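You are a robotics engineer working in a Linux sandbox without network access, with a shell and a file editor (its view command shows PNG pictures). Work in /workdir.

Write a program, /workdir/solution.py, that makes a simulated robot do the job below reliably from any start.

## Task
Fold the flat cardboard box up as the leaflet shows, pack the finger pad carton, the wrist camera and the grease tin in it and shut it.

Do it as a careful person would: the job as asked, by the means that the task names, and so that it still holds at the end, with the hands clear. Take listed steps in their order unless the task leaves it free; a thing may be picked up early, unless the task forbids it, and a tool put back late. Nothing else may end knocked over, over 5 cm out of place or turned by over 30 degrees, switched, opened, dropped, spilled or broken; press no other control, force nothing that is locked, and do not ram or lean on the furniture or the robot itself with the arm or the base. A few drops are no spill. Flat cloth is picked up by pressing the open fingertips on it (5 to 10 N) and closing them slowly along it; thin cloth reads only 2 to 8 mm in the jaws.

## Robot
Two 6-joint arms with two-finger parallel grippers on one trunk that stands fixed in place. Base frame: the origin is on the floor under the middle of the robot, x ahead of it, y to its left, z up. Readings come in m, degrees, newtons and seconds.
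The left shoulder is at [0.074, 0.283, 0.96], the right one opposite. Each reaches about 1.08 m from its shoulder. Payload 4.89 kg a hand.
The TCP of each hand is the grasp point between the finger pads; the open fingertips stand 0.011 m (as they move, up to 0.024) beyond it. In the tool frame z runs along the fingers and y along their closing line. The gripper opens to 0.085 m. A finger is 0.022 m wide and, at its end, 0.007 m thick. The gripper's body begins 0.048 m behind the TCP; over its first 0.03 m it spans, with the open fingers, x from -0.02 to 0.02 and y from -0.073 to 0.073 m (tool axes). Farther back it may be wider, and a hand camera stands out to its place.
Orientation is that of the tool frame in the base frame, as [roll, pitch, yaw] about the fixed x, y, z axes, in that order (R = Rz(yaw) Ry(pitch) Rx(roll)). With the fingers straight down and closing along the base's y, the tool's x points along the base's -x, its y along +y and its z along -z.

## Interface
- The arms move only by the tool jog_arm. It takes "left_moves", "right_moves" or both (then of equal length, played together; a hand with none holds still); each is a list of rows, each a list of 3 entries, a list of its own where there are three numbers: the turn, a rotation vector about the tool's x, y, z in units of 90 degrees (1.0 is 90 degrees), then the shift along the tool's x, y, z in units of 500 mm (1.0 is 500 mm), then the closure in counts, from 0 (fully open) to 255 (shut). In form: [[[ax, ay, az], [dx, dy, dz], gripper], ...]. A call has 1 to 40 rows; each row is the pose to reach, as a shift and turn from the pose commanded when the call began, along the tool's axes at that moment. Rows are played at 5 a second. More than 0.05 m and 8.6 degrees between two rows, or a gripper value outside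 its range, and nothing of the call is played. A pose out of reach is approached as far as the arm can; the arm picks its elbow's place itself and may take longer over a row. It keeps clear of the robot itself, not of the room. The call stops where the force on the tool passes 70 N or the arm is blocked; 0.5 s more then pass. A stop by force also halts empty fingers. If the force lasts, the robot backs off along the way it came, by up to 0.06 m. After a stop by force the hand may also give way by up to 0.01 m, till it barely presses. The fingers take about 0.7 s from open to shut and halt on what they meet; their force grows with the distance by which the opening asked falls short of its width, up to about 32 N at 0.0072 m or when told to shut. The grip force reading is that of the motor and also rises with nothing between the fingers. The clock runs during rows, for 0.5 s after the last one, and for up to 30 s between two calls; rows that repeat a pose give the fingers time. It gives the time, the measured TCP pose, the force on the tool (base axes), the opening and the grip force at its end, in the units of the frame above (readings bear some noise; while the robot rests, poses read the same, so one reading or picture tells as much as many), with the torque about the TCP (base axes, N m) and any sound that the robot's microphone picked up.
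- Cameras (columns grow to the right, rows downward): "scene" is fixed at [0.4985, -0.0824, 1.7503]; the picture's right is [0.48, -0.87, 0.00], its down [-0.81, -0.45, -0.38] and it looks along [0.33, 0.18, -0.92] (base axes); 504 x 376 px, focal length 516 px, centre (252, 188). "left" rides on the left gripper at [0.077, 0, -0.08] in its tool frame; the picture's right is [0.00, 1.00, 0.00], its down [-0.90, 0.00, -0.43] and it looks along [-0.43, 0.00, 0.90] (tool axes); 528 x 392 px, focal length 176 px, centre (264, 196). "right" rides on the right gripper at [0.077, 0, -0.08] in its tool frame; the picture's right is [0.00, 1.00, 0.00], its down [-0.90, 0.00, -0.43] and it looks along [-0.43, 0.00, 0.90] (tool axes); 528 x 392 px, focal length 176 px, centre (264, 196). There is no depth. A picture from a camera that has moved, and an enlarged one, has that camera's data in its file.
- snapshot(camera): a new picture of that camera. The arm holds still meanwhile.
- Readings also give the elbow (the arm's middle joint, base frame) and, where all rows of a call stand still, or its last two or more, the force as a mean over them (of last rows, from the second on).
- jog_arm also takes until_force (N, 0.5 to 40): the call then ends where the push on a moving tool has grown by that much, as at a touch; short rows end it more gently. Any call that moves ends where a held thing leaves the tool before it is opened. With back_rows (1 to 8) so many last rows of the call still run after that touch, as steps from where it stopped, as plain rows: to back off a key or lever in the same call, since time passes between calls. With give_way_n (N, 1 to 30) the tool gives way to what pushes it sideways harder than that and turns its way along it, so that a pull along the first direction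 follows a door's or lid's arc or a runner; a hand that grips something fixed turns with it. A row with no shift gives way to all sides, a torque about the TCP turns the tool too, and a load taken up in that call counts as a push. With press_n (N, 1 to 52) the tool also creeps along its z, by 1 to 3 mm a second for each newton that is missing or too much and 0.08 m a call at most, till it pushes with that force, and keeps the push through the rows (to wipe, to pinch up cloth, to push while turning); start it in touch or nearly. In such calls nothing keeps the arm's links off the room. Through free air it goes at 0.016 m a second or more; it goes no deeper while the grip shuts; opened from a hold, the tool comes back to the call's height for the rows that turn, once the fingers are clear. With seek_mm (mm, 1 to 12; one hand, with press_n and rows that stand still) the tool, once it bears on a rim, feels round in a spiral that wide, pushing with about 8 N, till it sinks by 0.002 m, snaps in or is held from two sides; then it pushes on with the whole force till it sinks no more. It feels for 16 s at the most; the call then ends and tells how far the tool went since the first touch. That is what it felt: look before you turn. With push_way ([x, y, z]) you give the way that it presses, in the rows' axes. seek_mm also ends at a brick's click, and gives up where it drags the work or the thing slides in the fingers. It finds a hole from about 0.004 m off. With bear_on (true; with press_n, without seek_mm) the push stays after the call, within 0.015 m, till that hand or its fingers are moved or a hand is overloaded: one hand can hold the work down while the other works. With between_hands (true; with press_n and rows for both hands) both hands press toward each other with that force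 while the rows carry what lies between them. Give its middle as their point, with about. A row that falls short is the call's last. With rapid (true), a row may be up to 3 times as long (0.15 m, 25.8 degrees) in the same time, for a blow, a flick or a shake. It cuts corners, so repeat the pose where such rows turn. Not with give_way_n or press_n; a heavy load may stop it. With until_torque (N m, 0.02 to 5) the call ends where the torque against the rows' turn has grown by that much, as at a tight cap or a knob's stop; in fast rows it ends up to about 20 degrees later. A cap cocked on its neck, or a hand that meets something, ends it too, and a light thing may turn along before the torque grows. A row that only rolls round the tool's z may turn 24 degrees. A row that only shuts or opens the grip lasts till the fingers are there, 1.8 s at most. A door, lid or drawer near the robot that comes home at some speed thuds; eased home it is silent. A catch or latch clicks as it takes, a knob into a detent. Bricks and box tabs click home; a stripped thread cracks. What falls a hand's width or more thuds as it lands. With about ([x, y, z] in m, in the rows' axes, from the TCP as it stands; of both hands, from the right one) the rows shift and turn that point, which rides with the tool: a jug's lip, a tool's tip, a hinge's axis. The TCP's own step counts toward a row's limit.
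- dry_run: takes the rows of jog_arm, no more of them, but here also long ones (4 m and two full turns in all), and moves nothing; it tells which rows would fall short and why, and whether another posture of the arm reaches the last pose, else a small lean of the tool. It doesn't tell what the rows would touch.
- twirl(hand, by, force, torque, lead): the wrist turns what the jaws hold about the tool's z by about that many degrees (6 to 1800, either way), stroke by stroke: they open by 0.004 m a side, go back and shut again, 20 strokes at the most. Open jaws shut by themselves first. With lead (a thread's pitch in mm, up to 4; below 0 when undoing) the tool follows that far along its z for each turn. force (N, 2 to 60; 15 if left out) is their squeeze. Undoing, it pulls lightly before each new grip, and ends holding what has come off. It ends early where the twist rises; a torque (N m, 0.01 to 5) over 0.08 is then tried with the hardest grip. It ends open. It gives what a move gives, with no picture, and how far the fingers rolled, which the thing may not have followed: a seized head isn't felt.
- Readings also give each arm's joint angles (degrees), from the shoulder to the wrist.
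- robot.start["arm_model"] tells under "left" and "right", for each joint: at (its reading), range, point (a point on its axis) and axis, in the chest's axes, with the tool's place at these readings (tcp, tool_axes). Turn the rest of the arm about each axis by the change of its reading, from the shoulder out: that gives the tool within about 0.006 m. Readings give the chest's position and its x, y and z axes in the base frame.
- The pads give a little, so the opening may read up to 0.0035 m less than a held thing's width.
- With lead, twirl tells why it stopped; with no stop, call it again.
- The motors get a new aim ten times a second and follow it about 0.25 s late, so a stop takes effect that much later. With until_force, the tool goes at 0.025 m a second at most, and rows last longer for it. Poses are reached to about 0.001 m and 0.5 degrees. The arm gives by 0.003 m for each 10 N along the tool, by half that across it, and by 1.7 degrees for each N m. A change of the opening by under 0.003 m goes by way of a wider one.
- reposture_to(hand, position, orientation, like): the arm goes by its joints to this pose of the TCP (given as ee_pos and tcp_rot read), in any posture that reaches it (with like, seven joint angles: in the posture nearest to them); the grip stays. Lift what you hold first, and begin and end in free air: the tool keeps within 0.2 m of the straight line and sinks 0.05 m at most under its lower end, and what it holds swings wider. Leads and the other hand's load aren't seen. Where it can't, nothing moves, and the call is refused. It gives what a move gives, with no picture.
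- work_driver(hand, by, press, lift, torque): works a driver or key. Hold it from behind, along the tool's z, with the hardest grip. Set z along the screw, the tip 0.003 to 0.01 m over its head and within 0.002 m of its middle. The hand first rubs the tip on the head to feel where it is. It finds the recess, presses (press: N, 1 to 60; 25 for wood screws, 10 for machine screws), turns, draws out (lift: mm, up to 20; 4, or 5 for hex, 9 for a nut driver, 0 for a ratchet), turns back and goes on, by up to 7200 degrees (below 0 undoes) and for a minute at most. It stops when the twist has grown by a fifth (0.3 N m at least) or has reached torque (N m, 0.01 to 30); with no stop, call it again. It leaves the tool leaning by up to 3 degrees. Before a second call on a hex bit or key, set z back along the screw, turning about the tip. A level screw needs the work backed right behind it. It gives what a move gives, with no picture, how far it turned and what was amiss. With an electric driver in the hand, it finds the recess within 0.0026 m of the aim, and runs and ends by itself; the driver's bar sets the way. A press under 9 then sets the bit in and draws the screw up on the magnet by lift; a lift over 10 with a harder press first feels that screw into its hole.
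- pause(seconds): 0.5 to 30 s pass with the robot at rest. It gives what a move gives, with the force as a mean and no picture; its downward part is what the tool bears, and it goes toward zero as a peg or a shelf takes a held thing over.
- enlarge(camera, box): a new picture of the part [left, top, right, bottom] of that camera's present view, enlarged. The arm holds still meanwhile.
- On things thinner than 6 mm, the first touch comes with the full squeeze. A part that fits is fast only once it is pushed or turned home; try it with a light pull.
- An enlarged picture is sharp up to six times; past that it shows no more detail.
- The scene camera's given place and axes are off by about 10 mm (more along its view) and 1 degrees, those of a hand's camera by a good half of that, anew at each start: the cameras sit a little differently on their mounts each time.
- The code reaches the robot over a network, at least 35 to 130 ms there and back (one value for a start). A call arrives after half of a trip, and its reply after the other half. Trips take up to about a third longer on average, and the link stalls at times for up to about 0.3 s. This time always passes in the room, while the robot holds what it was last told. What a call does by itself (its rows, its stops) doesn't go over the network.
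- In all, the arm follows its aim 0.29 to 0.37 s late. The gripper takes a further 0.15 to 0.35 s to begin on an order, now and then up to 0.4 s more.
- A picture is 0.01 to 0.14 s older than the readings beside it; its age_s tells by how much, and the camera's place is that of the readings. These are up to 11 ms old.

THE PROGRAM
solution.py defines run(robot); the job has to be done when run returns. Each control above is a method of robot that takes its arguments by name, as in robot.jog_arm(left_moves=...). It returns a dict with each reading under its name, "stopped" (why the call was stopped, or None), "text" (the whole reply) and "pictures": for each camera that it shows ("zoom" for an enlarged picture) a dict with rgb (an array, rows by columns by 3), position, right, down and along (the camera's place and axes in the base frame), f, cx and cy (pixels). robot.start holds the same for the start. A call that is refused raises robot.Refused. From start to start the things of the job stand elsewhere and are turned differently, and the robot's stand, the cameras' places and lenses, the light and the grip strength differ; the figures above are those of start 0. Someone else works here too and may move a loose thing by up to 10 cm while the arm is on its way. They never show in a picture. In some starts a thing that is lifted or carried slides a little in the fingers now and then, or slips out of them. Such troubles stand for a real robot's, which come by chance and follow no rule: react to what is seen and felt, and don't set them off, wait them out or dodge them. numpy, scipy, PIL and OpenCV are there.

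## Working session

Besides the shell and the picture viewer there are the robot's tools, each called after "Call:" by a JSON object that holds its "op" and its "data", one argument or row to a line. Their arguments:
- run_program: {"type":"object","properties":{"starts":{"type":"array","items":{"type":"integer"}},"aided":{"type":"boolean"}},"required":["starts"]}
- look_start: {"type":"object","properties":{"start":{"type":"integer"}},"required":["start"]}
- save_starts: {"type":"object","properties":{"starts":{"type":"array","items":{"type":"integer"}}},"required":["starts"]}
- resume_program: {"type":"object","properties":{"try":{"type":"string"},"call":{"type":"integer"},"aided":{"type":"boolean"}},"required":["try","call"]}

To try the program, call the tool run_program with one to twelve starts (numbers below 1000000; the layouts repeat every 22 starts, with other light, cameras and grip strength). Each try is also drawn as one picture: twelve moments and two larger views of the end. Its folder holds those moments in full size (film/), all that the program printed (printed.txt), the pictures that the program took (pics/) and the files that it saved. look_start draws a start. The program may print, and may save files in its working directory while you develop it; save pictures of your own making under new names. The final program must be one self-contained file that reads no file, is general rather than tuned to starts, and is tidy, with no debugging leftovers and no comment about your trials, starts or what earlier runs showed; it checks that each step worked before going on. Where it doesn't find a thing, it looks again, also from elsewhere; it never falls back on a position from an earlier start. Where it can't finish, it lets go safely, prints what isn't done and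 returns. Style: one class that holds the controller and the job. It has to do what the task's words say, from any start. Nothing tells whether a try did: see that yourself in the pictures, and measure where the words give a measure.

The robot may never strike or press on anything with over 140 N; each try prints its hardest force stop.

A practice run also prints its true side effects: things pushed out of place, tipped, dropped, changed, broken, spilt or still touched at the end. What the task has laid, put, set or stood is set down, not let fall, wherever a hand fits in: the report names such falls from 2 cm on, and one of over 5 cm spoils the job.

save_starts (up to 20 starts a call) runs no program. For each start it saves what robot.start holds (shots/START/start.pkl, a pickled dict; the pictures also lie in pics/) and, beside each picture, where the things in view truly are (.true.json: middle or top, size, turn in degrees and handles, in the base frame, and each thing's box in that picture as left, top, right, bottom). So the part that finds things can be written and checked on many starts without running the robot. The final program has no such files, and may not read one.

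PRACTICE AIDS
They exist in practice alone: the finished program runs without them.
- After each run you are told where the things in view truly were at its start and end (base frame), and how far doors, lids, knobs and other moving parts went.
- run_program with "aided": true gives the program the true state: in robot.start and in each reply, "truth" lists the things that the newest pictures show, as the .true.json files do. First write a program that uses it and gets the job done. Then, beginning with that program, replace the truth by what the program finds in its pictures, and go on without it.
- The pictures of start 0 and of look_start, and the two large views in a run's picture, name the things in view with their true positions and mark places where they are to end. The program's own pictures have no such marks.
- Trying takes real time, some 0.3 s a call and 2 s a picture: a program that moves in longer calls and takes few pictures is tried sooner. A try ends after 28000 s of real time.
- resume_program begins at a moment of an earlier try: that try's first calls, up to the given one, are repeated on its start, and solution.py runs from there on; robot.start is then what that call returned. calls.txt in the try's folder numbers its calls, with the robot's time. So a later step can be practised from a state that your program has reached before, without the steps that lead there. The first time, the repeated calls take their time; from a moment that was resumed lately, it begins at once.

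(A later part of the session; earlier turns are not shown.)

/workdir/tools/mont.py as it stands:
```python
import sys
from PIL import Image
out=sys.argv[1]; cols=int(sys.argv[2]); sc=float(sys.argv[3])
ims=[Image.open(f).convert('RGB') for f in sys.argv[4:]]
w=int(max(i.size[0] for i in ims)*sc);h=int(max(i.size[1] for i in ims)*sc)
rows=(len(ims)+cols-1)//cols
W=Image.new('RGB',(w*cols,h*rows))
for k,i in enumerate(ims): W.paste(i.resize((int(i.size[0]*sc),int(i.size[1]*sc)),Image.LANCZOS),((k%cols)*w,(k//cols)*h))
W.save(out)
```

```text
truly, at the start (base frame, m): flat cardboard box middle [0.708, 0.014, 0.741], turned 31.0 degrees; finger pad carton middle [0.978, -0.146, 0.75], turned -141.0 degrees; flat cardboard box inside top [0.707, 0.015, 0.743], turned 31.0 degrees; wrist camera middle [0.772, -0.25, 0.749], turned 152.0 degrees; grease tin middle [0.941, -0.071, 0.749], turned 167.0 degrees; flat cardboard box lid middle [0.593, 0.203, 0.741], turned to 0.0 degrees (shut 90.0, open 0.0); flat cardboard box back wall middle [0.649, 0.111, 0.741], turned to -0.0 degrees (shut 90.0, open 0.0); flat cardboard box left lid wing middle [0.499, 0.15, 0.741], turned to 0.0 degrees (shut 90.0, open 0.0); flat cardboard box right lid wing middle [0.683, 0.262, 0.741], turned to 0.0 degrees (shut 90.0, open 0.0); flat cardboard box lid flap middle [0.539, 0.291, 0.741], turned to 0.0 degrees (shut 90.0, open 0.0); flat cardboard box left back ear middle [0.548, 0.049, 0.741], turned to 0.0 degrees (shut 90.0, open 0.0); flat cardboard box right back ear middle [0.75, 0.171, 0.741], turned to 0.0 degrees (shut 90.0, open 0.0); flat cardboard box left side middle [0.607, -0.048, 0.741], turned to 0.0 degrees (shut 90.0, open 0.0); flat cardboard box right side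 middle [0.809, 0.075, 0.741], turned to 0.0 degrees (shut 90.0, open 0.0); flat cardboard box left front ear middle [0.665, -0.144, 0.741], turned to -0.0 degrees (shut 90.0, open 0.0); tennis ball middle [0.843, -0.193, 0.777], turned -32.0 degrees
truly, at the end (base frame, m): flat cardboard box middle [0.594, 0.018, 0.741], turned 22.0 degrees; flat cardboard box wall top middle [0.626, -0.059, 0.795], turned to 89.4 degrees (shut 90.0, open 0.0); flat cardboard box left lid wing middle [0.512, -0.011, 0.773], turned to 88.5 degrees (shut 90.0, open 0.0); flat cardboard box left side middle [0.509, -0.016, 0.768], turned to 89.4 degrees (shut 90.0, open 0.0); flat cardboard box lid middle [0.592, 0.025, 0.794], turned to 92.9 degrees (shut 90.0, open 0.0); flat cardboard box back wall middle [0.562, 0.099, 0.768], turned to 87.6 degrees (shut 90.0, open 0.0); flat cardboard box lid flap middle [0.623, -0.052, 0.771], turned to 86.8 degrees (shut 90.0, open 0.0); flat cardboard box front wall middle [0.627, -0.062, 0.768], turned to 89.5 degrees (shut 90.0, open 0.0); flat cardboard box inner wall middle [0.624, -0.056, 0.768], turned to 89.8 degrees (shut 90.0, open 0.0); flat cardboard box right side middle [0.68, 0.052, 0.768], turned to 89.4 degrees (shut 90.0, open 0.0)
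truly, parts that move: flat cardboard box lid turns from 90 (shut) to 0 (open) degrees: 0 at the start, -0.7 to 92.9 on the way, 92.9 at the end; flat cardboard box back wall turns from 90 (shut) to 0 (open) degrees: -0 at the start, -1.8 to 90.5 on the way, 87.6 at the end; flat cardboard box left lid wing turns from 90 (shut) to 0 (open) degrees: 0 at the start, 0 to 167.8 on the way, 88.5 at the end; flat cardboard box right lid wing turns from 90 (shut) to 0 (open) degrees: 0 at the start, 0 to 171 on the way, 88.9 at the end; flat cardboard box lid flap turns from 90 (shut) to 0 (open) degrees: 0 at the start, 0 to 112.7 on the way, 86.8 at the end; flat cardboard box left back ear turns from 90 (shut) to 0 (open) degrees: 0 at the start, -50.6 to 133.6 on the way, 89.5 at the end; flat cardboard box right back ear turns from 90 (shut) to 0 (open) degrees: 0 at the start, -42.7 to 133.1 on the way, 89.5 at the end; flat cardboard box left side turns from 90 (shut) to 0 (open) degrees: 0 at the start, 0 to 153.9 on the way, 89.4 at the end
folding the near wing: the edge slipped off the finger
packing the grease tin: the grease tin is not between the fingers
The box is folded, packed and shut.

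start 409: the program ran to its end; ended at 1207 s after 604 calls; force stops 0; side effects: none; picture: runs/055_start409/film.png
truly, at the start (base frame, m): flat cardboard box middle [0.503, -0.334, 0.741], turned 12.0 degrees; finger pad carton middle [0.575, -0.713, 0.75], turned -136.0 degrees; flat cardboard box inside top [0.502, -0.333, 0.743], turned 12.0 degrees; wrist camera middle [0.572, -0.586, 0.749], turned 101.0 degrees; grease tin middle [0.449, -0.6, 0.749], turned 10.0 degrees; flat cardboard box right lid wing middle [0.559, -0.092, 0.741], turned to 0.0 degrees (shut 90.0, open 0.0); flat cardboard box lid flap middle [0.433, -0.017, 0.741], turned to 0.0 degrees (shut 90.0, open 0.0); flat cardboard box lid middle [0.455, -0.118, 0.741], turned to 0.0 degrees (shut 90.0, open 0.0); flat cardboard box right back ear middle [0.594, -0.199, 0.741], turned to 0.0 degrees (shut 90.0, open 0.0); flat cardboard box left front ear middle [0.412, -0.47, 0.741], turned to -0.0 degrees (shut 90.0, open 0.0); flat cardboard box back wall middle [0.478, -0.224, 0.741], turned to -0.0 degrees (shut 90.0, open 0.0); flat cardboard box left side middle [0.387, -0.36, 0.741], turned to 0.0 degrees (shut 90.0, open 0.0); flat cardboard box left lid wing middle [0.349, -0.138, 0.741], turned to 0.0 degrees (shut 90.0, open 0.0); flat cardboard box front wall middle [0.527, -0.445, 0.741], turned to -0.0 degrees (shut 90.0, open 0.0); flat cardboard box wall top middle [0.534, -0.474, 0.741], turned to -0.0 degrees (shut 90.0, open 0.0); flat cardboard box inner wall middle [0.54, -0.503, 0.741], turned to -0.0 degrees (shut 90.0, open 0.0)
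truly, at the end (base frame, m): flat cardboard box wall top middle [0.462, -0.302, 0.795], turned to 88.1 degrees (shut 90.0, open 0.0); flat cardboard box front wall middle [0.462, -0.305, 0.768], turned to 89.5 degrees (shut 90.0, open 0.0); flat cardboard box lid flap middle [0.461, -0.293, 0.771], turned to 87.0 degrees (shut 90.0, open 0.0); flat cardboard box inner wall middle [0.462, -0.298, 0.769], turned to 91.2 degrees (shut 90.0, open 0.0); flat cardboard box lid middle [0.457, -0.211, 0.794], turned to 92.7 degrees (shut 90.0, open 0.0); flat cardboard box left lid wing middle [0.37, -0.22, 0.773], turned to 90.0 degrees (shut 90.0, open 0.0); flat cardboard box left side middle [0.365, -0.224, 0.768], turned to 89.3 degrees (shut 90.0, open 0.0); flat cardboard box back wall middle [0.452, -0.131, 0.768], turned to 87.6 degrees (shut 90.0, open 0.0); flat cardboard box right side middle [0.549, -0.213, 0.768], turned to 89.3 degrees (shut 90.0, open 0.0); tennis ball middle [0.459, -0.72, 0.777], turned -83.0 degrees; odds dish middle [0.459, -0.72, 0.753], turned -83.0 degrees
truly, parts that move: flat cardboard box right lid wing turns from 90 (shut) to 0 (open) degrees: 0 at the start, 0 to 172 on the way, 89.6 at the end; flat cardboard box lid flap turns from 90 (shut) to 0 (open) degrees: 0 at the start, 0 to 110.9 on the way, 87 at the end; flat cardboard box lid turns from 90 (shut) to 0 (open) degrees: 0 at the start, -0.8 to 92.7 on the way, 92.7 at the end; flat cardboard box right back ear turns from 90 (shut) to 0 (open) degrees: 0 at the start, -36.4 to 133.3 on the way, 89.5 at the end; flat cardboard box left front ear turns from 90 (shut) to 0 (open) degrees: -0 at the start, -39.6 to 134.5 on the way, 89.6 at the end; flat cardboard box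 back wall turns from 90 (shut) to 0 (open) degrees: -0 at the start, -1.9 to 90.5 on the way, 87.6 at the end; flat cardboard box left side turns from 90 (shut) to 0 (open) degrees: 0 at the start, 0 to 150.8 on the way, 89.3 at the end; flat cardboard box left lid wing turns from 90 (shut) to 0 (open) degrees: 0 at the start, 0 to 172 on the way, 90 at the end
packing the wrist camera: the wrist camera is not between the fingers
packing the wrist camera: the wrist camera met something on its way down
The box is folded, packed and shut.

start 412: the program ran to its end; ended at 1074 s after 538 calls; force stops 0; side effects: none; picture: runs/055_start412/film.png
truly, at the start (base frame, m): flat cardboard box middle [0.697, 0.033, 0.741], turned 58.0 degrees; finger pad carton middle [0.902, -0.167, 0.75], turned -19.0 degrees; flat cardboard box inside top [0.695, 0.034, 0.743], turned 58.0 degrees; wrist camera middle [0.821, -0.266, 0.749], turned -61.0 degrees; grease tin middle [0.694, -0.214, 0.749], turned -88.0 degrees; flat cardboard box lid middle [0.509, 0.15, 0.741], turned to 0.0 degrees (shut 90.0, open 0.0); flat cardboard box back wall middle [0.601, 0.093, 0.741], turned to -0.0 degrees (shut 90.0, open 0.0); flat cardboard box right lid wing middle [0.563, 0.243, 0.741], turned to 0.0 degrees (shut 90.0, open 0.0); flat cardboard box left lid wing middle [0.449, 0.061, 0.741], turned to 0.0 degrees (shut 90.0, open 0.0); flat cardboard box right back ear middle [0.664, 0.193, 0.741], turned to 0.0 degrees (shut 90.0, open 0.0); flat cardboard box lid flap middle [0.421, 0.205, 0.741], turned to 0.0 degrees (shut 90.0, open 0.0); flat cardboard box left back ear middle [0.539, -0.007, 0.741], turned to 0.0 degrees (shut 90.0, open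 0.0); flat cardboard box right side middle [0.759, 0.133, 0.741], turned to 0.0 degrees (shut 90.0, open 0.0); flat cardboard box left side middle [0.634, -0.067, 0.741], turned to 0.0 degrees (shut 90.0, open 0.0); flat cardboard box left front ear middle [0.73, -0.127, 0.741], turned to -0.0 degrees (shut 90.0, open 0.0); flat cardboard box front wall middle [0.793, -0.027, 0.741], turned to -0.0 degrees (shut 90.0, open 0.0)
truly, at the end (base frame, m): flat cardboard box left lid wing middle [0.59, -0.06, 0.773], turned to 89.5 degrees (shut 90.0, open 0.0); flat cardboard box left side middle [0.591, -0.066, 0.768], turned to 89.4 degrees (shut 90.0, open 0.0); flat cardboard box back wall middle [0.567, 0.059, 0.768], turned to 87.6 degrees (shut 90.0, open 0.0); flat cardboard box lid middle [0.635, 0.016, 0.794], turned to 93.0 degrees (shut 90.0, open 0.0); flat cardboard box wall top middle [0.711, -0.033, 0.795], turned to 86.6 degrees (shut 90.0, open 0.0); flat cardboard box right lid wing middle [0.684, 0.088, 0.773], turned to 88.5 degrees (shut 90.0, open 0.0); flat cardboard box right side middle [0.69, 0.089, 0.768], turned to 89.4 degrees (shut 90.0, open 0.0); flat cardboard box inner wall middle [0.708, -0.031, 0.769], turned to 92.7 degrees (shut 90.0, open 0.0); flat cardboard box front wall middle [0.714, -0.035, 0.768], turned to 89.5 degrees (shut 90.0, open 0.0)
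truly, parts that move: flat cardboard box lid turns from 90 (shut) to 0 (open) degrees: 0 at the start, -0.7 to 93 on the way, 93 at the end; flat cardboard box back wall turns from 90 (shut) to 0 (open) degrees: -0 at the start, -1.9 to 90.5 on the way, 87.6 at the end; flat cardboard box right lid wing turns from 90 (shut) to 0 (open) degrees: 0 at the start, 0 to 167.3 on the way, 88.5 at the end; flat cardboard box left lid wing turns from 90 (shut) to 0 (open) degrees: 0 at the start, -0.1 to 172 on the way, 89.5 at the end; flat cardboard box right back ear turns from 90 (shut) to 0 (open) degrees: 0 at the start, -43.5 to 134.5 on the way, 89.5 at the end; flat cardboard box lid flap turns from 90 (shut) to 0 (open) degrees: 0 at the start, 0 to 110.7 on the way, 86.7 at the end; flat cardboard box left back ear turns from 90 (shut) to 0 (open) degrees: 0 at the start, -49.2 to 132.5 on the way, 89.5 at the end; flat cardboard box right side turns from 90 (shut) to 0 (open) degrees: 0 at the start, 0 to 152 on the way, 89.4 at the end
The box is folded, packed and shut.
```

```bash
cd /workdir; md5sum solution.py dev/solution_055.py; cat src/*.py | md5sum; wc -l solution.py; ls runs | grep '^055'; ls runs/055_start409; cat runs/055_start409/printed.txt; ls runs/055_start409/pics | head -100
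```

```text
20dd03728528fbd76c20d9aa233a9acc  solution.py
20dd03728528fbd76c20d9aa233a9acc  dev/solution_055.py
20dd03728528fbd76c20d9aa233a9acc  -
1764 solution.py
055_start391
055_start392
055_start393
055_start394
055_start395
055_start397
055_start400
055_start403
055_start404
055_start408
055_start409
055_start412
calls.txt
film
film.png
pics
printed.txt
solution.py
packing the wrist camera: the wrist camera is not between the fingers
packing the wrist camera: the wrist camera met something on its way down
The box is folded, packed and shut.
000_left.json
000_left.png
000_right.json
000_right.png
000_scene.json
000_scene.png
001_scene.json
001_scene.png
002_left.json
002_left.png
003_right.json
003_right.png
007_scene.json
007_scene.png
008_left.json
008_left.png
009_right.json
009_right.png
011_left.json
011_left.png
014_left.json
014_left.png
016_left.json
016_left.png
019_left.json
019_left.png
023_right.json
023_right.png
026_right.json
026_right.png
028_right.json
028_right.png
031_right.json
031_right.png
037_left.json
037_left.png
038_right.json
038_right.png
052_scene.json
052_scene.png
053_left.json
053_left.png
054_right.json
054_right.png
059_left.json
059_left.png
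060_right.json
060_right.png
070_left.json
070_left.png
071_right.json
071_right.png
088_scene.json
088_scene.png
089_left.json
089_left.png
090_right.json
090_right.png
094_left.json
094_left.png
095_right.json
095_right.png
105_left.json
105_left.png
106_right.json
106_right.png
121_scene.json
121_scene.png
122_left.json
122_left.png
123_right.json
123_right.png
127_left.json
127_left.png
128_right.json
128_right.png
136_left.json
136_left.png
137_right.json
137_right.png
146_scene.json
146_scene.png
147_left.json
147_left.png
148_right.json
148_right.png
152_left.json
152_left.png
153_right.json
153_right.png
162_left.json
162_left.png
163_right.json
163_right.png
172_scene.json
172_scene.png
173_left.json
173_left.png
174_right.json
174_right.png
```

View /workdir/runs/055_start409/film.png

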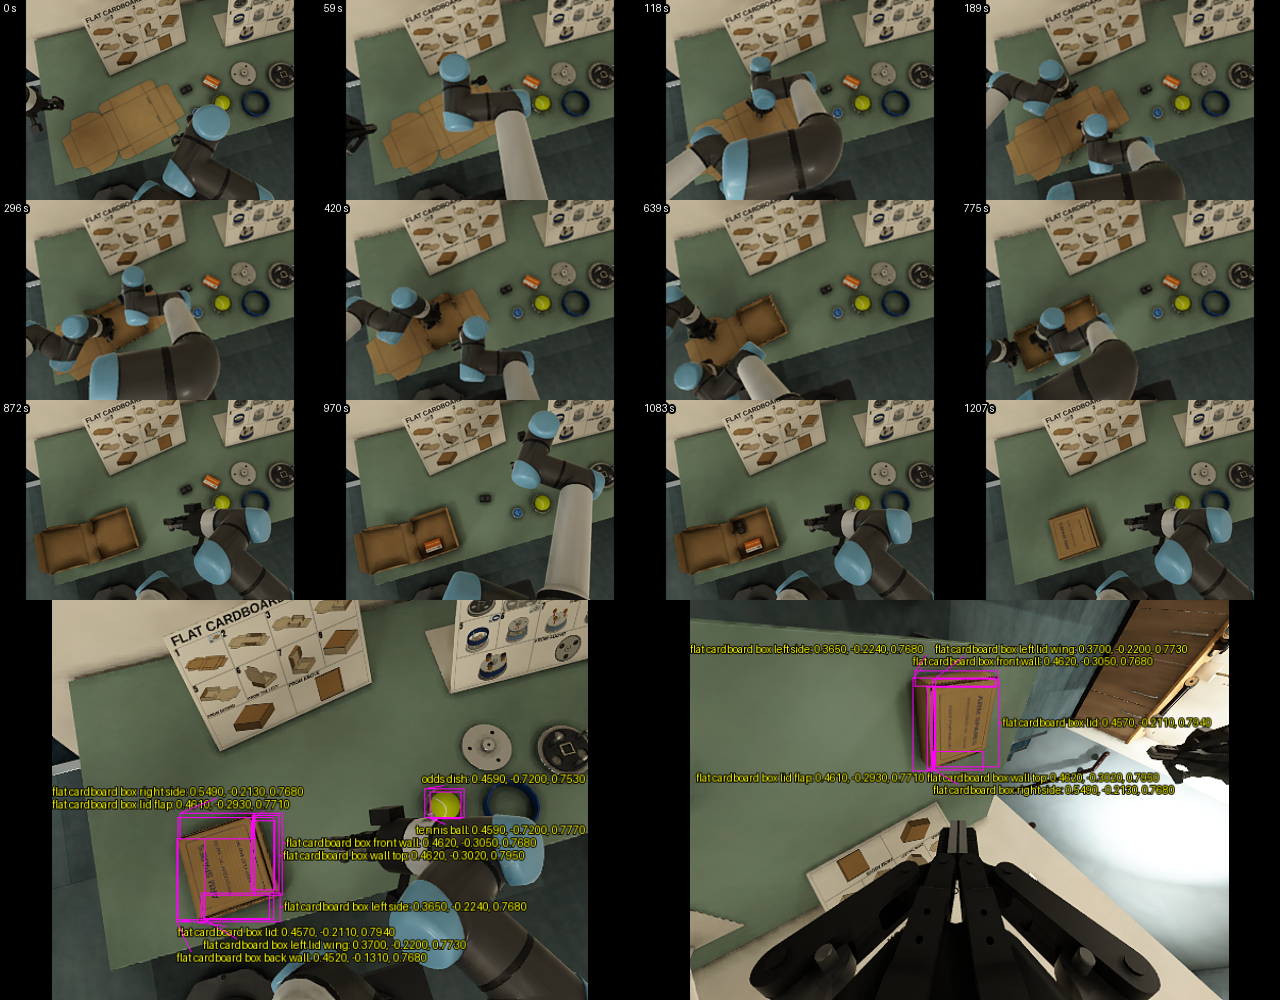

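```bash
cd /workdir; grep -n "met something" -B40 -A25 solution.py | sed -n 1,140p
```

```text
1565-            return
1566-        if not self.move(hand, [(pose(moved - 0.012 * Z) @ frame, 0.0)], 0.003, until_force=2):
1567-            self.things[name] = None
1568-            raise RuntimeError(f'the fingers did not find the {name}')
1569-        start = self.aim[hand]
1570-        rows = [(start, 0.0)] * 4 + [(pose(t * shift) @ start, 0.0) for t in (0.01, 0.03, 0.06, 0.1, 1)]
1571-        self.move(hand, rows, 0.008, press_n=5, push_way=(-start[2, :3]).tolist())
1572-        self.move(hand, [(pose(0.06 * Z) @ self.aim[hand], 0.0)], 0.01)
1573-        self.things[name] = planned + 0.7 * shift
1574-        self.spot_thing(hand, name)
1575-
1576-    def spot_thing(self, hand, name):
1577-        """Notes where a hand's camera sees a thing near its noted place, and tells whether it does."""
1578-        place, quality = self.search_thing([self.photograph(hand)], name, self.things[name][:2], 0.13)
1579-        if quality > 0.4:
1580-            self.things[name] = place
1581-        return quality > 0.4
1582-
1583-    def pack(self, name):
1584-        """Picks a thing up and sets it down where planned or, if that fails on the way, back where it lay."""
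1585-        if (plan := self.approach(name)) is None:
1586-            if not self.note_packed(name):
1587-                self.drag(name)
1588-            return
1589-        hand, place = plan.hand, self.things[name]
1590-        frame = lying(place) @ pose(Z * CARD * self.is_inside(place)) @ plan.grasp
1591-        self.move(hand, [(frame @ pose(-0.04 * Z), plan.opening)], 0.01)
1592-        if self.move(hand, [(frame, plan.opening)], 0.005, until_force=6):
1593-            raise RuntimeError(f'the fingers came down on the {name}')
1594-        self.grip(hand, 0.0)
1595-        self.check_held(hand, name, plan.opening)
1596-        self.move(hand, [(pose(0.02 * Z) @ frame, 0.0)], 0.008)
1597-        self.check_held(hand, name, plan.opening)
1598-        self.things[name] = None
1599-        try:
1600-            self.travel(hand, *self.placed([(pose(0.08 * Z) @ plan.drop, 0.0)]), plan.load)
1601-            self.check_held(hand, name, plan.opening)
1602-            if plan.direct:
1603-                self.look_closely()
1604-            if self.follow(hand, [(pose(0.012 * Z) @ plan.drop, 0.0)], 0.01, until_force=5):
1605:                raise RuntimeError(f'the {name} met something on its way down')
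1606-        except RuntimeError:
1607-            if self.is_holding(hand):
1608-                self.lift_clear(hand)
1609-                self.travel(hand, (pose(0.02 * Z) @ frame, 0.0), plan.load)
1610-                self.set_down(hand, name, frame)
1611-                self.things[name] = place
1612-            raise
1613-        frame = lying(self.place) @ plan.drop
1614-        self.set_down(hand, name, frame)
1615-        place, quality = self.search_thing([self.photograph(hand)], name, frame[:2, 3], 0.03)
1616-        self.things[name] = place if quality > 0.25 else place_of(frame @ np.linalg.inv(plan.grasp))
1617-        self.note_packed(name)
1618-
1619-    def note_packed(self, name):
1620-        """Counts a thing as packed, and tells so, if it lies on the box's floor clear of the wings and flap."""
1621-        length, width, _ = THINGS[name][0]
1622-        frame = np.linalg.inv(lying(self.place)) @ lying(self.things[name])
1623-        half = abs(frame[:2, :2]) @ (length / 2, width / 2) if length > width else width / 2
1624-        low, high = frame[:2, 3] - half, frame[:2, 3] + half
1625-        if (low > FLOOR_ROOM[0] - 0.007).all() and (high < FLOOR_ROOM[1] + 0.007).all():
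1626-            self.packed[name] = low, high
1627-            del self.things[name]
1628-        return name in self.packed
1629-
1630-    def approach(self, name):
```

```bash
cd /workdir; wc -l runs/055_start409/calls.txt; awk '{print substr($0,1,190)}' runs/055_start409/calls.txt | tail -n 150 | head -n 120; ls runs/055_start409/pics | grep png | tail -n 70 | tr '\n' ' '
```

```text
604 runs/055_start409/calls.txt
455 911.3 s jog_arm
456 911.4 s snapshot
457 912.5 s jog_arm
458 915.6 s jog_arm
459 919.5 s jog_arm
460 919.6 s snapshot
461 919.8 s snapshot
462 919.9 s snapshot
463 924.5 s jog_arm
464 926.9 s jog_arm
465 930.7 s jog_arm
466 932.1 s jog_arm
467 933.1 s jog_arm
468 933.2 s snapshot
469 934.9 s jog_arm
470 937.5 s jog_arm
471 939.5 s jog_arm
472 940.9 s jog_arm
473 944.0 s jog_arm
474 946.0 s jog_arm
475 947.5 s jog_arm
476 948.5 s jog_arm
477 950.7 s jog_arm
478 951.7 s jog_arm
479 955.0 s jog_arm
480 958.9 s jog_arm
481 959.0 s snapshot
482 959.1 s snapshot
483 959.3 s snapshot
484 963.6 s jog_arm
485 969.8 s jog_arm
486 969.9 s snapshot
487 970.0 s snapshot
488 976.0 s jog_arm
489 979.8 s jog_arm
490 981.2 s jog_arm
491 982.2 s jog_arm
492 982.3 s snapshot
493 983.9 s jog_arm
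494 985.4 s jog_arm
495 986.4 s jog_arm
496 986.5 s snapshot
497 988.1 s jog_arm
498 990.5 s jog_arm
499 992.5 s jog_arm
500 993.9 s jog_arm
501 998.2 s jog_arm
502 999.6 s jog_arm
503 1000.6 s jog_arm
504 1000.7 s snapshot
505 1000.8 s snapshot
506 1004.8 s jog_arm
507 1005.8 s jog_arm
508 1007.4 s jog_arm
509 1010.9 s jog_arm
510 1014.9 s jog_arm
511 1015.0 s snapshot
512 1015.1 s snapshot
513 1015.3 s snapshot
514 1020.8 s jog_arm
515 1027.2 s jog_arm
516 1027.3 s snapshot
517 1027.5 s snapshot
518 1036.6 s jog_arm
519 1038.0 s jog_arm
520 1038.1 s snapshot
521 1038.3 s snapshot
522 1043.3 s jog_arm
523 1049.0 s jog_arm
524 1050.6 s jog_arm
525 1051.6 s jog_arm
526 1051.8 s snapshot
527 1053.2 s jog_arm
528 1055.8 s jog_arm
529 1057.8 s jog_arm
530 1059.2 s jog_arm
531 1060.7 s jog_arm
532 1061.9 s jog_arm
533 1062.9 s jog_arm
534 1063.0 s snapshot
535 1063.1 s snapshot
536 1067.0 s jog_arm
537 1069.3 s jog_arm
538 1071.1 s jog_arm
539 1073.1 s jog_arm
540 1075.3 s jog_arm
541 1075.4 s snapshot
542 1080.0 s jog_arm
543 1082.7 s jog_arm
544 1082.8 s snapshot
545 1082.9 s snapshot
546 1083.1 s snapshot
547 1087.5 s jog_arm
548 1089.9 s jog_arm
549 1095.4 s jog_arm
550 1096.8 s jog_arm
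551 1097.8 s jog_arm
552 1097.9 s snapshot
553 1099.4 s jog_arm
554 1101.8 s jog_arm
555 1104.5 s jog_arm
556 1105.9 s jog_arm
557 1111.5 s jog_arm
558 1112.9 s jog_arm
559 1113.9 s jog_arm
560 1114.0 s snapshot
561 1114.2 s snapshot
562 1117.9 s jog_arm
563 1119.7 s jog_arm
564 1121.5 s jog_arm
565 1123.5 s jog_arm
566 1125.3 s jog_arm
567 1125.5 s snapshot
568 1128.6 s jog_arm
569 1132.5 s jog_arm
570 1132.6 s snapshot
571 1132.7 s snapshot
572 1132.9 s snapshot
573 1137.3 s jog_arm
574 1138.5 s jog_arm
376_right.png 384_left.png 385_right.png 400_scene.png 401_left.png 402_right.png 406_left.png 407_right.png 415_left.png 416_right.png 431_scene.png 432_left.png 433_right.png 437_left.png 438_right.png 446_scene.png 447_left.png 448_right.png 452_left.png 453_right.png 461_left.png 462_right.png 472_scene.png 473_left.png 474_right.png 480_right.png 488_left.png 489_right.png 495_right.png 500_scene.png 501_left.png 502_right.png 508_right.png 521_scene.png 522_left.png 523_right.png 526_right.png 527_scene.png 532_right.png 536_right.png 544_left.png 545_right.png 551_scene.png 552_left.png 553_right.png 556_right.png 557_scene.png 560_right.png 561_scene.png 566_left.png 574_left.png 575_right.png 581_left.png 584_scene.png 585_left.png 586_right.png 592_right.png 600_left.png 601_right.png 607_right.png 610_scene.png 611_left.png 612_right.png 616_left.png 617_right.png 624_left.png 625_right.png 643_scene.png 644_left.png 645_right.png 
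```

```bash
cd /workdir; P=runs/055_start409/pics; python3 tools/mont.py /tmp/m409.png 3 1.0 $P/521_scene.png $P/532_right.png $P/536_right.png $P/544_left.png $P/545_right.png $P/551_scene.png $P/584_scene.png $P/607_right.png $P/610_scene.png; sed -n 1400,1565p solution.py
```

```text
        return self.lid_angle() > 20

    def lid_angle(self):
        """How far the lid's end stands raised, seen from the foot of the back wall."""
        _, y, z = carry(panel_frames(self.bends)['lid'], [PANELS['flap'][1]])[0] - PANELS['back wall'][1]
        return np.degrees(np.arctan2(z, y))

    def raise_lid(self, hand, hold, path):
        self.hold(OTHER[hand], hold, 30)
        self.hover(hand, path[0], 0.05)
        with self.opening_after(hand, 0.05):
            self.follow(hand, path[:7] + path[6:7] * 4, 0.015)
            if self.reading[f'{hand}_grip_force'] < 5 or self.reading[f'{hand}_opening'] > 0.012:
                raise RuntimeError('the flap is not between the fingers')
            self.expect({'back wall': 24, 'lid': 12, 'flap': 48})
            self.follow(hand, path[7:], 0.02)
        self.move(hand, [(self.aim[hand] @ pose(-0.06 * Z), 0.05)], 0.02)

    # ------------------------------------------------------------ packing

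    def pack_step(self, name):
        place = self.things[name]
        hand = nearer_hand(self.table.mean(0) if place is None else lying(place)[:3, 3])
        keys = [[tip(0.03 * way + 0.005 * Z, tool(side), 0.05) for way in (X, -X, Y, -Y)] for side in (-X, Y, -Y, X)]
        ways = [(partial(self.pack, name), [phase(hand, waypoints)]) for waypoints in keys] * TRIES
        return Step(f'packing the {name}', ways, lambda: name in self.packed)

    def hunt(self, name):
        """Looks for a thing from above the box and from all along the table, till it is found."""
        strip = np.linspace(self.table[[0, 3]].mean(0), self.table[[1, 2]].mean(0), 7)[1:-1]
        box, front = carry(lying(self.place), [0 * Y, -0.3 * Y])
        for target in sorted([box, *strip], key=lambda target: np.linalg.norm(target - front)):
            hand = nearer_hand(target)
            self.park(OTHER[hand])
            if self.viewpoint(hand, target, 0.33, (0, 15, 30), lambda rotations: -rotations[:, 2, 2]):
                views = [self.photograph(hand), self.photograph('scene')]
                place, quality = self.search_thing(views, name, target[:2], 0.33)
                if quality > 0.45:
                    self.things[name] = place
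                    return
        raise RuntimeError(f'the {name} is not to be found')

    def grasps(self, name, box):
        """The grasps (hand, waypoint, lean, the thing's size along and across the jaws) that have room, the best first.

        After failures their order is shuffled more and more, so that the same grasp is not tried forever."""
        length, width, _ = THINGS[name][0]
        frame = lying(self.things[name])
        around = carry(np.linalg.inv(frame) @ lying(self.place), box)
        failures = self.tries[f'packing the {name}'] - 1
        chance, options = np.random.default_rng(failures), []
        headings = range(0, 360, 15 if length == width else 90)
        for hand, heading, lean in itertools.product(HANDS, headings, range(-48, 41, 8)):
            span, across = (length, width) if heading % 180 else (width, length)
            grasp, opening = grasp_pose(swing(X, Y, heading), lean, span), min(span + 0.024, WIDE)
            poses = frame @ np.array([grasp @ pose(-back * Z) for back in (0, 0.035, 0.07)] + [pose(0.085 * Z) @ grasp])
            margin = self.margin(hand, poses, opening)[0].min()
            if margin > -0.004 and (margin := min(margin, hand_gap(around, (grasp, opening), 0), 0.008)) > -0.006:
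                cost = abs(lean) / 100 + 8 * (span - width) - 100 * margin + 0.02 * (hand != nearer_hand(frame[:3, 3]))
                options.append((cost + chance.normal(0, 0.02 * failures), hand, (grasp, opening), lean, span, across))
        return [option[1:] for option in sorted(options, key=lambda option: option[0])]

    def plan_carry(self, name):
        """How to take a thing to the box or, if the hand must lean far to reach it, first to a nearer spot.

        None if no hand can grip it where it lies."""
        self.map_room(without=name)
        box = panel_points(self.bends, 0.008)
        options = self.grasps(name, box)
        upright = [option for option in options if abs(option[2]) <= 24]
        for direct, choice in ((True, upright[:8]), (False, options[:8])):
            for hand, waypoint, lean, span, across in choice:
                grasp, opening = waypoint
                load = Load(span, carry(np.linalg.inv(grasp), thing_points(name)))
                if direct:
                    drop = self.plan_drop(hand, lean, span, across, box)
                else:
                    drop = self.plan_fetch(hand, waypoint, name)
                if drop is not None and self.route(hand, pose(0.02 * Z) @ lying(self.things[name]) @ grasp,
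                                                   pose(0.08 * Z) @ lying(self.place) @ drop, load=load):
                    return Carry(hand, grasp, opening, load, drop, direct)
        return None

    def plan_drop(self, hand, lean, span, across, box):
        """The TCP's pose for setting a thing down on the box's floor, as far into a corner as the fingers fit."""
        taken = [lattice(*np.linspace(low, high, 7).T, [0.012, 0.022]) for low, high in self.packed.values()]
        obstacles = np.concatenate([box[box[:, 2] > 0.01]] + taken)
        best, best_score = None, -np.inf
        for side in (X, -X, Y, -Y):
            half = (abs(side) * across + abs(np.cross(side, Z)) * span)[:2] / 2
            for spot in lattice(np.arange(-0.048, 0.049, 0.008), np.arange(-0.044, 0.053, 0.008)):
                low, high = spot - half, spot + half
                if abs(spot).sum() + 0.03 < best_score or (low < FLOOR_ROOM[0]).any() or (high > FLOOR_ROOM[1]).any():
                    continue
                if any(np.maximum(low - other[1], other[0] - high).max() < 0.008 for other in self.packed.values()):
                    continue
                drop = pose(np.append(spot, CARD)) @ grasp_pose(side, lean, span)
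                room = hand_gap(obstacles, (drop, span + 0.009), 0)
                margin = self.margin(hand, lying(self.place) @ np.array([drop, pose(0.085 * Z) @ drop]), span)[0].min()
                score = abs(spot).sum() + 10 * min(room, 0.001) + min(margin, 0.02)
                if room > -0.004 and margin > 0.004 and score > best_score:
                    best, best_score = drop, score
        return best

    def plan_fetch(self, hand, waypoint, name):
        """The TCP's pose, in the box's frame, for setting a thing down on the nearest free spot in easy reach."""
        grasp, opening = waypoint
        shifts = lattice(np.arange(-0.5, 0.5, 0.02), np.arange(-0.5, 0.5, 0.02), [0, -30, 30])
        frames = lying(self.things[name] + shifts[np.argsort(np.linalg.norm(shifts * (1, 1, 0.001), axis=1))][1:])
        spots, box = frames[:, :3, 3], carry(lying(self.place), panel_points(self.bends, 0.03))
        near = np.linalg.norm((spots - ARM_BASE[hand])[:, :2], axis=1) < 0.84
        free = (self.room_at(spots) > 0.07) & (np.linalg.norm(spots[:, None] - box, axis=-1).min(1) > 0.08)
        for drop in frames[near & free & (inset(self.table, spots) > 0.06)] @ grasp:
            if self.free_margin(hand, np.array([drop, pose(0.085 * Z) @ drop]), opening).min() > 0.004:
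                return np.linalg.inv(lying(self.place)) @ drop
        return None

    def drag_shifts(self, name):
        """The shifts along which a thing can be drawn, first those that bring it nearer and into the open."""
        frame, box = lying(self.things[name]), carry(lying(self.place), panel_points(self.bends, 0.02))
        outline = carry(frame, thing_points(name)[::2])
        lengths = 0.03, 0.05, 0.07, 0.1, 0.14, 0.18, 0.24
        shifts = np.array([swing(X, Y, angle) * length for angle in range(0, 360, 15) for length in lengths])
        swept = outline + shifts[:, None, None] * np.linspace(0.1, 1, 12)[:, None, None]
        clear = self.room_at(swept).min((1, 2)) >= min(0.004, self.room_at(outline).min())
        off_box = np.linalg.norm(swept[:, -1, :, None] - box, axis=-1).min((1, 2)) > 0.03
        shifts = shifts[clear & off_box & (inset(self.table, swept).min((1, 2)) > 0.005)]
        goals = frame[:3, 3] + shifts
        reach = np.min([np.linalg.norm(goals - base, axis=1) for base in ARM_BASE.values()], axis=0)
        costs = np.maximum(reach, 0.9) - np.minimum(self.room_at(goals), 0.08) + 0.05 * np.linalg.norm(shifts, axis=1)
        return shifts[np.argsort(costs)]

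    def plan_drag(self, name):
        """A hand, its TCP's pose with the shut fingertips on a thing's top, and the shift along which to draw it.

        The fingertips go toward the rim only if need be, and never so near the leading edge that the thing tips."""
        top = lying(self.things[name]) @ pose(THINGS[name][0][2] * Z)
        shifts, outline = self.drag_shifts(name), carry(top, thing_outline(name))
        ways = [swing(X, Y, angle) for angle in range(0, 360, 15)]
        for spot in carry(top, np.r_[[np.zeros(3)], thing_outline(name, -0.013), thing_outline(name, -0.007)]):
            poses = np.array([tip(spot, tool(turn(Z, angle) @ way, lean, way), lead=way * lean)[0]
                              for lean in range(0, 61, 6) for way in ways for angle in (90, -90, 180, 0)])
            room = {hand: np.minimum(*[self.free_margin(hand, pose(rise * Z) @ poses, 0.0) for rise in (0, 0.04)])
                    for hand in HANDS}
            steady = inset(outline, spot + 0.01 * unit(shifts)) > 0
            for shift, hand in itertools.product(shifts[steady][:40], HANDS):
                if len(free := poses[room[hand] > -0.002]):
                    margins = np.min([self.free_margin(hand, pose(t * shift) @ free, 0.0)
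                                      for t in np.linspace(0, 1, 5)], axis=0)
                    if margins.max() > -0.002:
                        return hand, free[np.argmax(np.minimum(margins, 0.008))], shift
        raise RuntimeError(f'no hand can get at the {name}')

    def drag(self, name):
        """Draws a thing that cannot be gripped where it lies to a better spot, with the fingertips on its top."""
        hand, frame, shift = self.plan_drag(name)
        above, planned = pose(0.04 * Z) @ frame, self.things[name]
        self.park(OTHER[hand])
        self.travel(hand, (above, 0.0))
        if abs(above[2, 1]) < 0.3 and self.margin(hand, above, WIDE)[0] > -0.002:
            self.grip(hand, WIDE)  # lets the camera see between the fingers
        self.spot_thing(hand, name)
        self.grip(hand, 0.0)
        moved = (self.things[name] - planned) * (1, 1, 0)
        if np.linalg.norm(moved) > 0.008:
            return
```

View /tmp/m409.png

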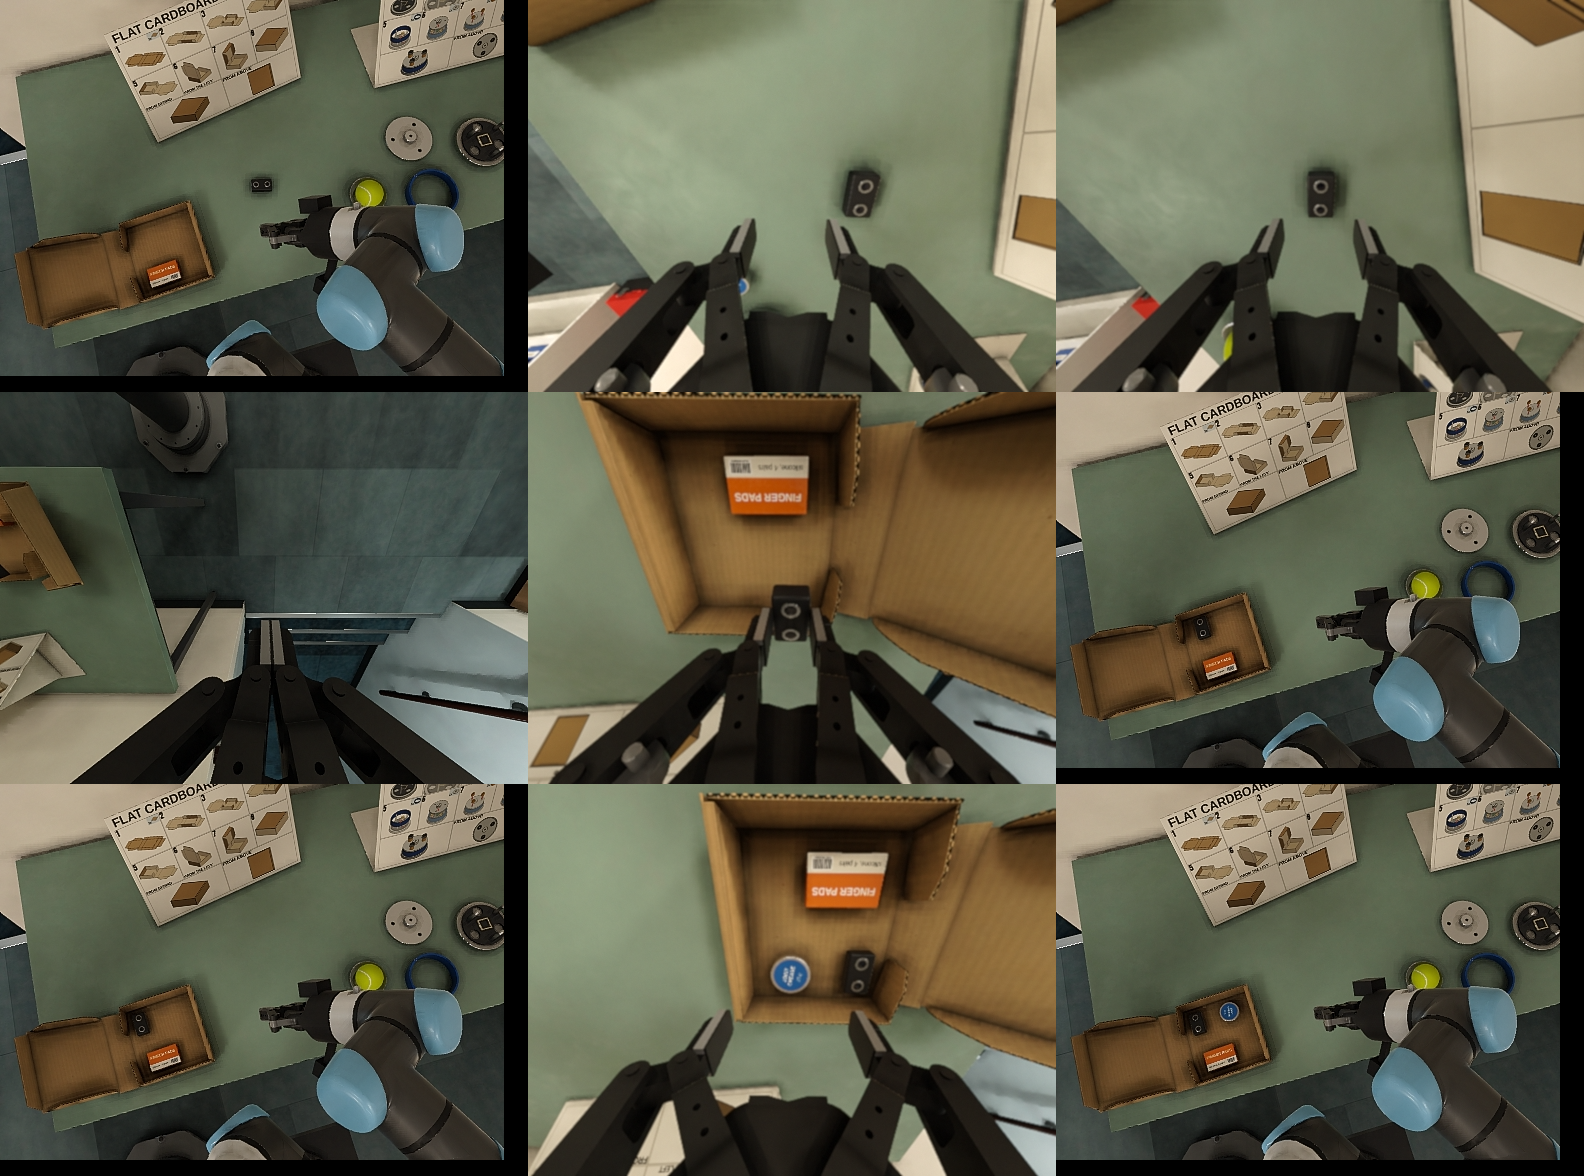

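```bash
cd /workdir; grep -n "def follow" -A32 solution.py; grep -n "def move" -A40 solution.py; grep -n "def is_holding" -A8 solution.py; sed -n 1630,1700p solution.py
```

```text
544:    def follow(self, hand, waypoints, step=0.01, **options):
545-        return self.move(hand, self.placed(waypoints), step, **options)
546-
547-    def grip(self, hand, width):
548-        self.move(hand, [(self.aim[hand], width)] * 3)
549-
550-    @contextmanager
551-    def opening_after(self, hand, width):
552-        """Lets go of the box in the end whatever happens, so that the hand never rises with it."""
553-        try:
554-            yield
555-        finally:
556-            self.grip(hand, width)
557-
558-    def press(self, hand, force, shift=np.zeros(3)):
559-        """Presses straight down, and keeps it up while the other hand works."""
560-        frame = pose(shift) @ self.aim[hand]
561-        self.move(hand, [(frame, self.width[hand])] * 7, press_n=force, bear_on=True, push_way=(-frame[2, :3]).tolist())
562-
563-    def hover(self, hand, waypoint, height):
564-        """Goes to a height over a waypoint of the box, and makes sure that the box is still there."""
565-        self.travel(hand, *self.placed([shifted(waypoint, height * Z)]))
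566-        self.look_closely()
567-
568-    def touch(self, hand, waypoint):
569-        """Sets the fingertips on the box."""
570-        self.hover(hand, waypoint, 0.07)
571-        self.follow(hand, [shifted(waypoint, 0.009 * Z)], 0.015)
572-        if not self.follow(hand, [shifted(waypoint, -0.006 * Z)], 0.002, until_force=4):
573-            raise RuntimeError('the fingers do not feel the box')
574-
575-    def hold(self, hand, waypoint, force):
576-        """Holds the box down, without pushing it sideways."""
515:    def move(self, hand, waypoints, step=0.04, **options):
516-        """Plays waypoints (TCP pose, opening) in rows of at most `step`. Tells whether a touch ended them."""
517-        rows, last = [], self.aim[hand]
518-        for frame, width in waypoints:
519-            rows += [(between, width) for between in glide(last, frame, step)]
520-            last = frame
521-        self.astray = [hand] + [other for other in self.astray if other != hand]
522-        while rows:
523-            played, rows, moves = rows[:40], rows[40:], []
524-            for frame, width in played:
525-                change = np.linalg.inv(self.aim[hand]) @ frame
526-                moves.append([(Rotation.from_matrix(change[:3, :3]).as_rotvec(degrees=True) / 90).tolist(),
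527-                              (change[:3, 3] / 0.5).tolist(), float(255 * np.clip(1 - width / WIDE, 0, 1))])
528-            self.reading = self.robot.jog_arm(**{f'{hand}_moves': moves}, **options)
529-            self.clicks += ''.join(re.findall('heard:.*', self.reading['text'])).count('click')
530-            self.aim[hand], self.width[hand] = played[-1]
531-            stop = self.reading['stopped'] or ''
532-            if stop or options or np.linalg.norm(self.reading[f'{hand}_ft_force']) < 2:
533-                self.aim[hand] = self.tcp(hand)
534-            if 'as much as was asked' in stop:
535-                return True
536-            if 'left the tool' in stop:
537-                row = re.search(r'row (\d+)', stop)
538-                unplayed = played[min(int(row[1]), len(played)) - 1 if row else -1:]
539-                return self.move(hand, unplayed + rows, step, **options)
540-            if stop:
541-                raise RuntimeError(stop)
542-        return False
543-
544-    def follow(self, hand, waypoints, step=0.01, **options):
545-        return self.move(hand, self.placed(waypoints), step, **options)
546-
547-    def grip(self, hand, width):
548-        self.move(hand, [(self.aim[hand], width)] * 3)
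549-
550-    @contextmanager
551-    def opening_after(self, hand, width):
552-        """Lets go of the box in the end whatever happens, so that the hand never rises with it."""
553-        try:
554-            yield
555-        finally:
1663:    def is_holding(self, hand):
1664-        return self.width[hand] == 0 and self.reading[f'{hand}_opening'] > 0.012
1665-
1666-    def check_held(self, hand, name, width):
1667-        if not self.is_holding(hand):
1668-            self.grip(hand, width)
1669-            raise RuntimeError(f'the {name} is not between the fingers')
1670-
1671-    # ------------------------------------------------------------ shutting
    def approach(self, name):
        """Takes the open hand over a thing, following it if it was moved. Gives the plan for carrying it, if any."""
        if self.things[name] is None:
            self.hunt(name)
        for hand in self.astray + list(HANDS):
            self.park(hand)
        length, width, _ = THINGS[name][0]
        for _ in range(4):
            if (plan := self.plan_carry(name)) is None:
                return None
            hand, planned = plan.hand, self.things[name]
            self.park(OTHER[hand])
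            self.travel(hand, (lying(planned) @ plan.grasp @ pose(-0.07 * Z), plan.opening))
            if not self.spot_thing(hand, name):
                self.things[name] = None
                raise RuntimeError(f'the {name} is not where it was')
            place = self.things[name]
            place[2] = planned[2] + ((place[2] - planned[2] + 90) % 180 - 90) * (length > width)
            if np.abs((place - planned) / (0.012, 0.012, 12)).max() < 1:
                return plan
        raise RuntimeError(f'the {name} does not stay where it is')

    def set_down(self, hand, name, frame):
        """Lowers what a hand holds till it bears, near the TCP pose `frame`, lets go and rises."""
        self.move(hand, [(pose(-0.004 * Z) @ frame, 0.0)], 0.002, until_force=3)
        self.check_held(hand, name, 0.03)
        self.grip(hand, self.reading[f'{hand}_opening'] + 0.01)
        self.move(hand, [(pose(0.085 * Z) @ self.aim[hand], self.width[hand])], 0.015)
        self.grip(hand, WIDE)

    def is_inside(self, place):
        return inset(PANELS['floor'][3], carry(np.linalg.inv(lying(self.place)), [lying(place)[:3, 3]]))[0] > 0.015

    def is_holding(self, hand):
        return self.width[hand] == 0 and self.reading[f'{hand}_opening'] > 0.012

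    def check_held(self, hand, name, width):
        if not self.is_holding(hand):
            self.grip(hand, width)
            raise RuntimeError(f'the {name} is not between the fingers')

    # ------------------------------------------------------------ shutting

    def shut_step(self):
        """One hand swings the lid over and backs the box; the other tucks the flap in and presses the lid home."""
        ways = []
        for first_lean, front_camera, camera, lean in itertools.product((25, 16), (-Y, -X, X), (X, -X), (35, 45)):
            swinging, bring_over, lower = shut_paths(camera, first_lean)
            keys = [shifted(swinging(28), 0.06 * Y + 0.07 * Z)]
            keys += [swinging(angle) for angle in (28, 55, 95)] + bring_over[13::12]
            hold = tip((0, -0.083, WALL), tool(front_camera, lean, -Y))
            tuck = partial(tip, rotation=tool(front_camera, 15, -Y), lead=Y)
            tucking = [tuck((0, -0.13, 0.05)), tuck((0, -0.055, 0.06))]
            ways += [(partial(self.shut, hand, hold, tuck, swinging, bring_over, lower),
                      [phase(hand, keys, hold)] + [phase(OTHER[hand], tucking, back) for back in lower[::15]])
                     for hand in HANDS]
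        return Step('shutting the lid', ways, self.is_shut)

    def shut(self, hand, hold, tuck, swinging, bring_over, lower):
        other, first = OTHER[hand], min(self.lid_angle() - 1, 93)
        behind = shifted(swinging(first), 0.022 * Y - 0.008 * Z)
        self.hold(other, hold, 10)
        self.hover(hand, shifted(behind, 0.038 * Y), 0.08)
        if self.follow(hand, [behind], 0.02, until_force=5):
            raise RuntimeError('the hand came down on the lid')
        self.expect({'back wall': 55, 'lid': 50, 'flap': 55})
        self.follow(hand, [swinging(angle) for angle in np.arange(first, 96, 2.5)] + bring_over, 0.02)
        self.follow(other, [shifted(hold, 0.008 * Z), shifted(hold, 0.01 * Z - 0.02 * Y), tuck((0, -0.135, 0.06))])
        self.follow(hand, lower[:1], 0.003)
        self.follow(other, [tuck((0, -0.115, 0.035))])
        self.follow(other, [tuck((0, -0.089, 0.035))], 0.004)
```

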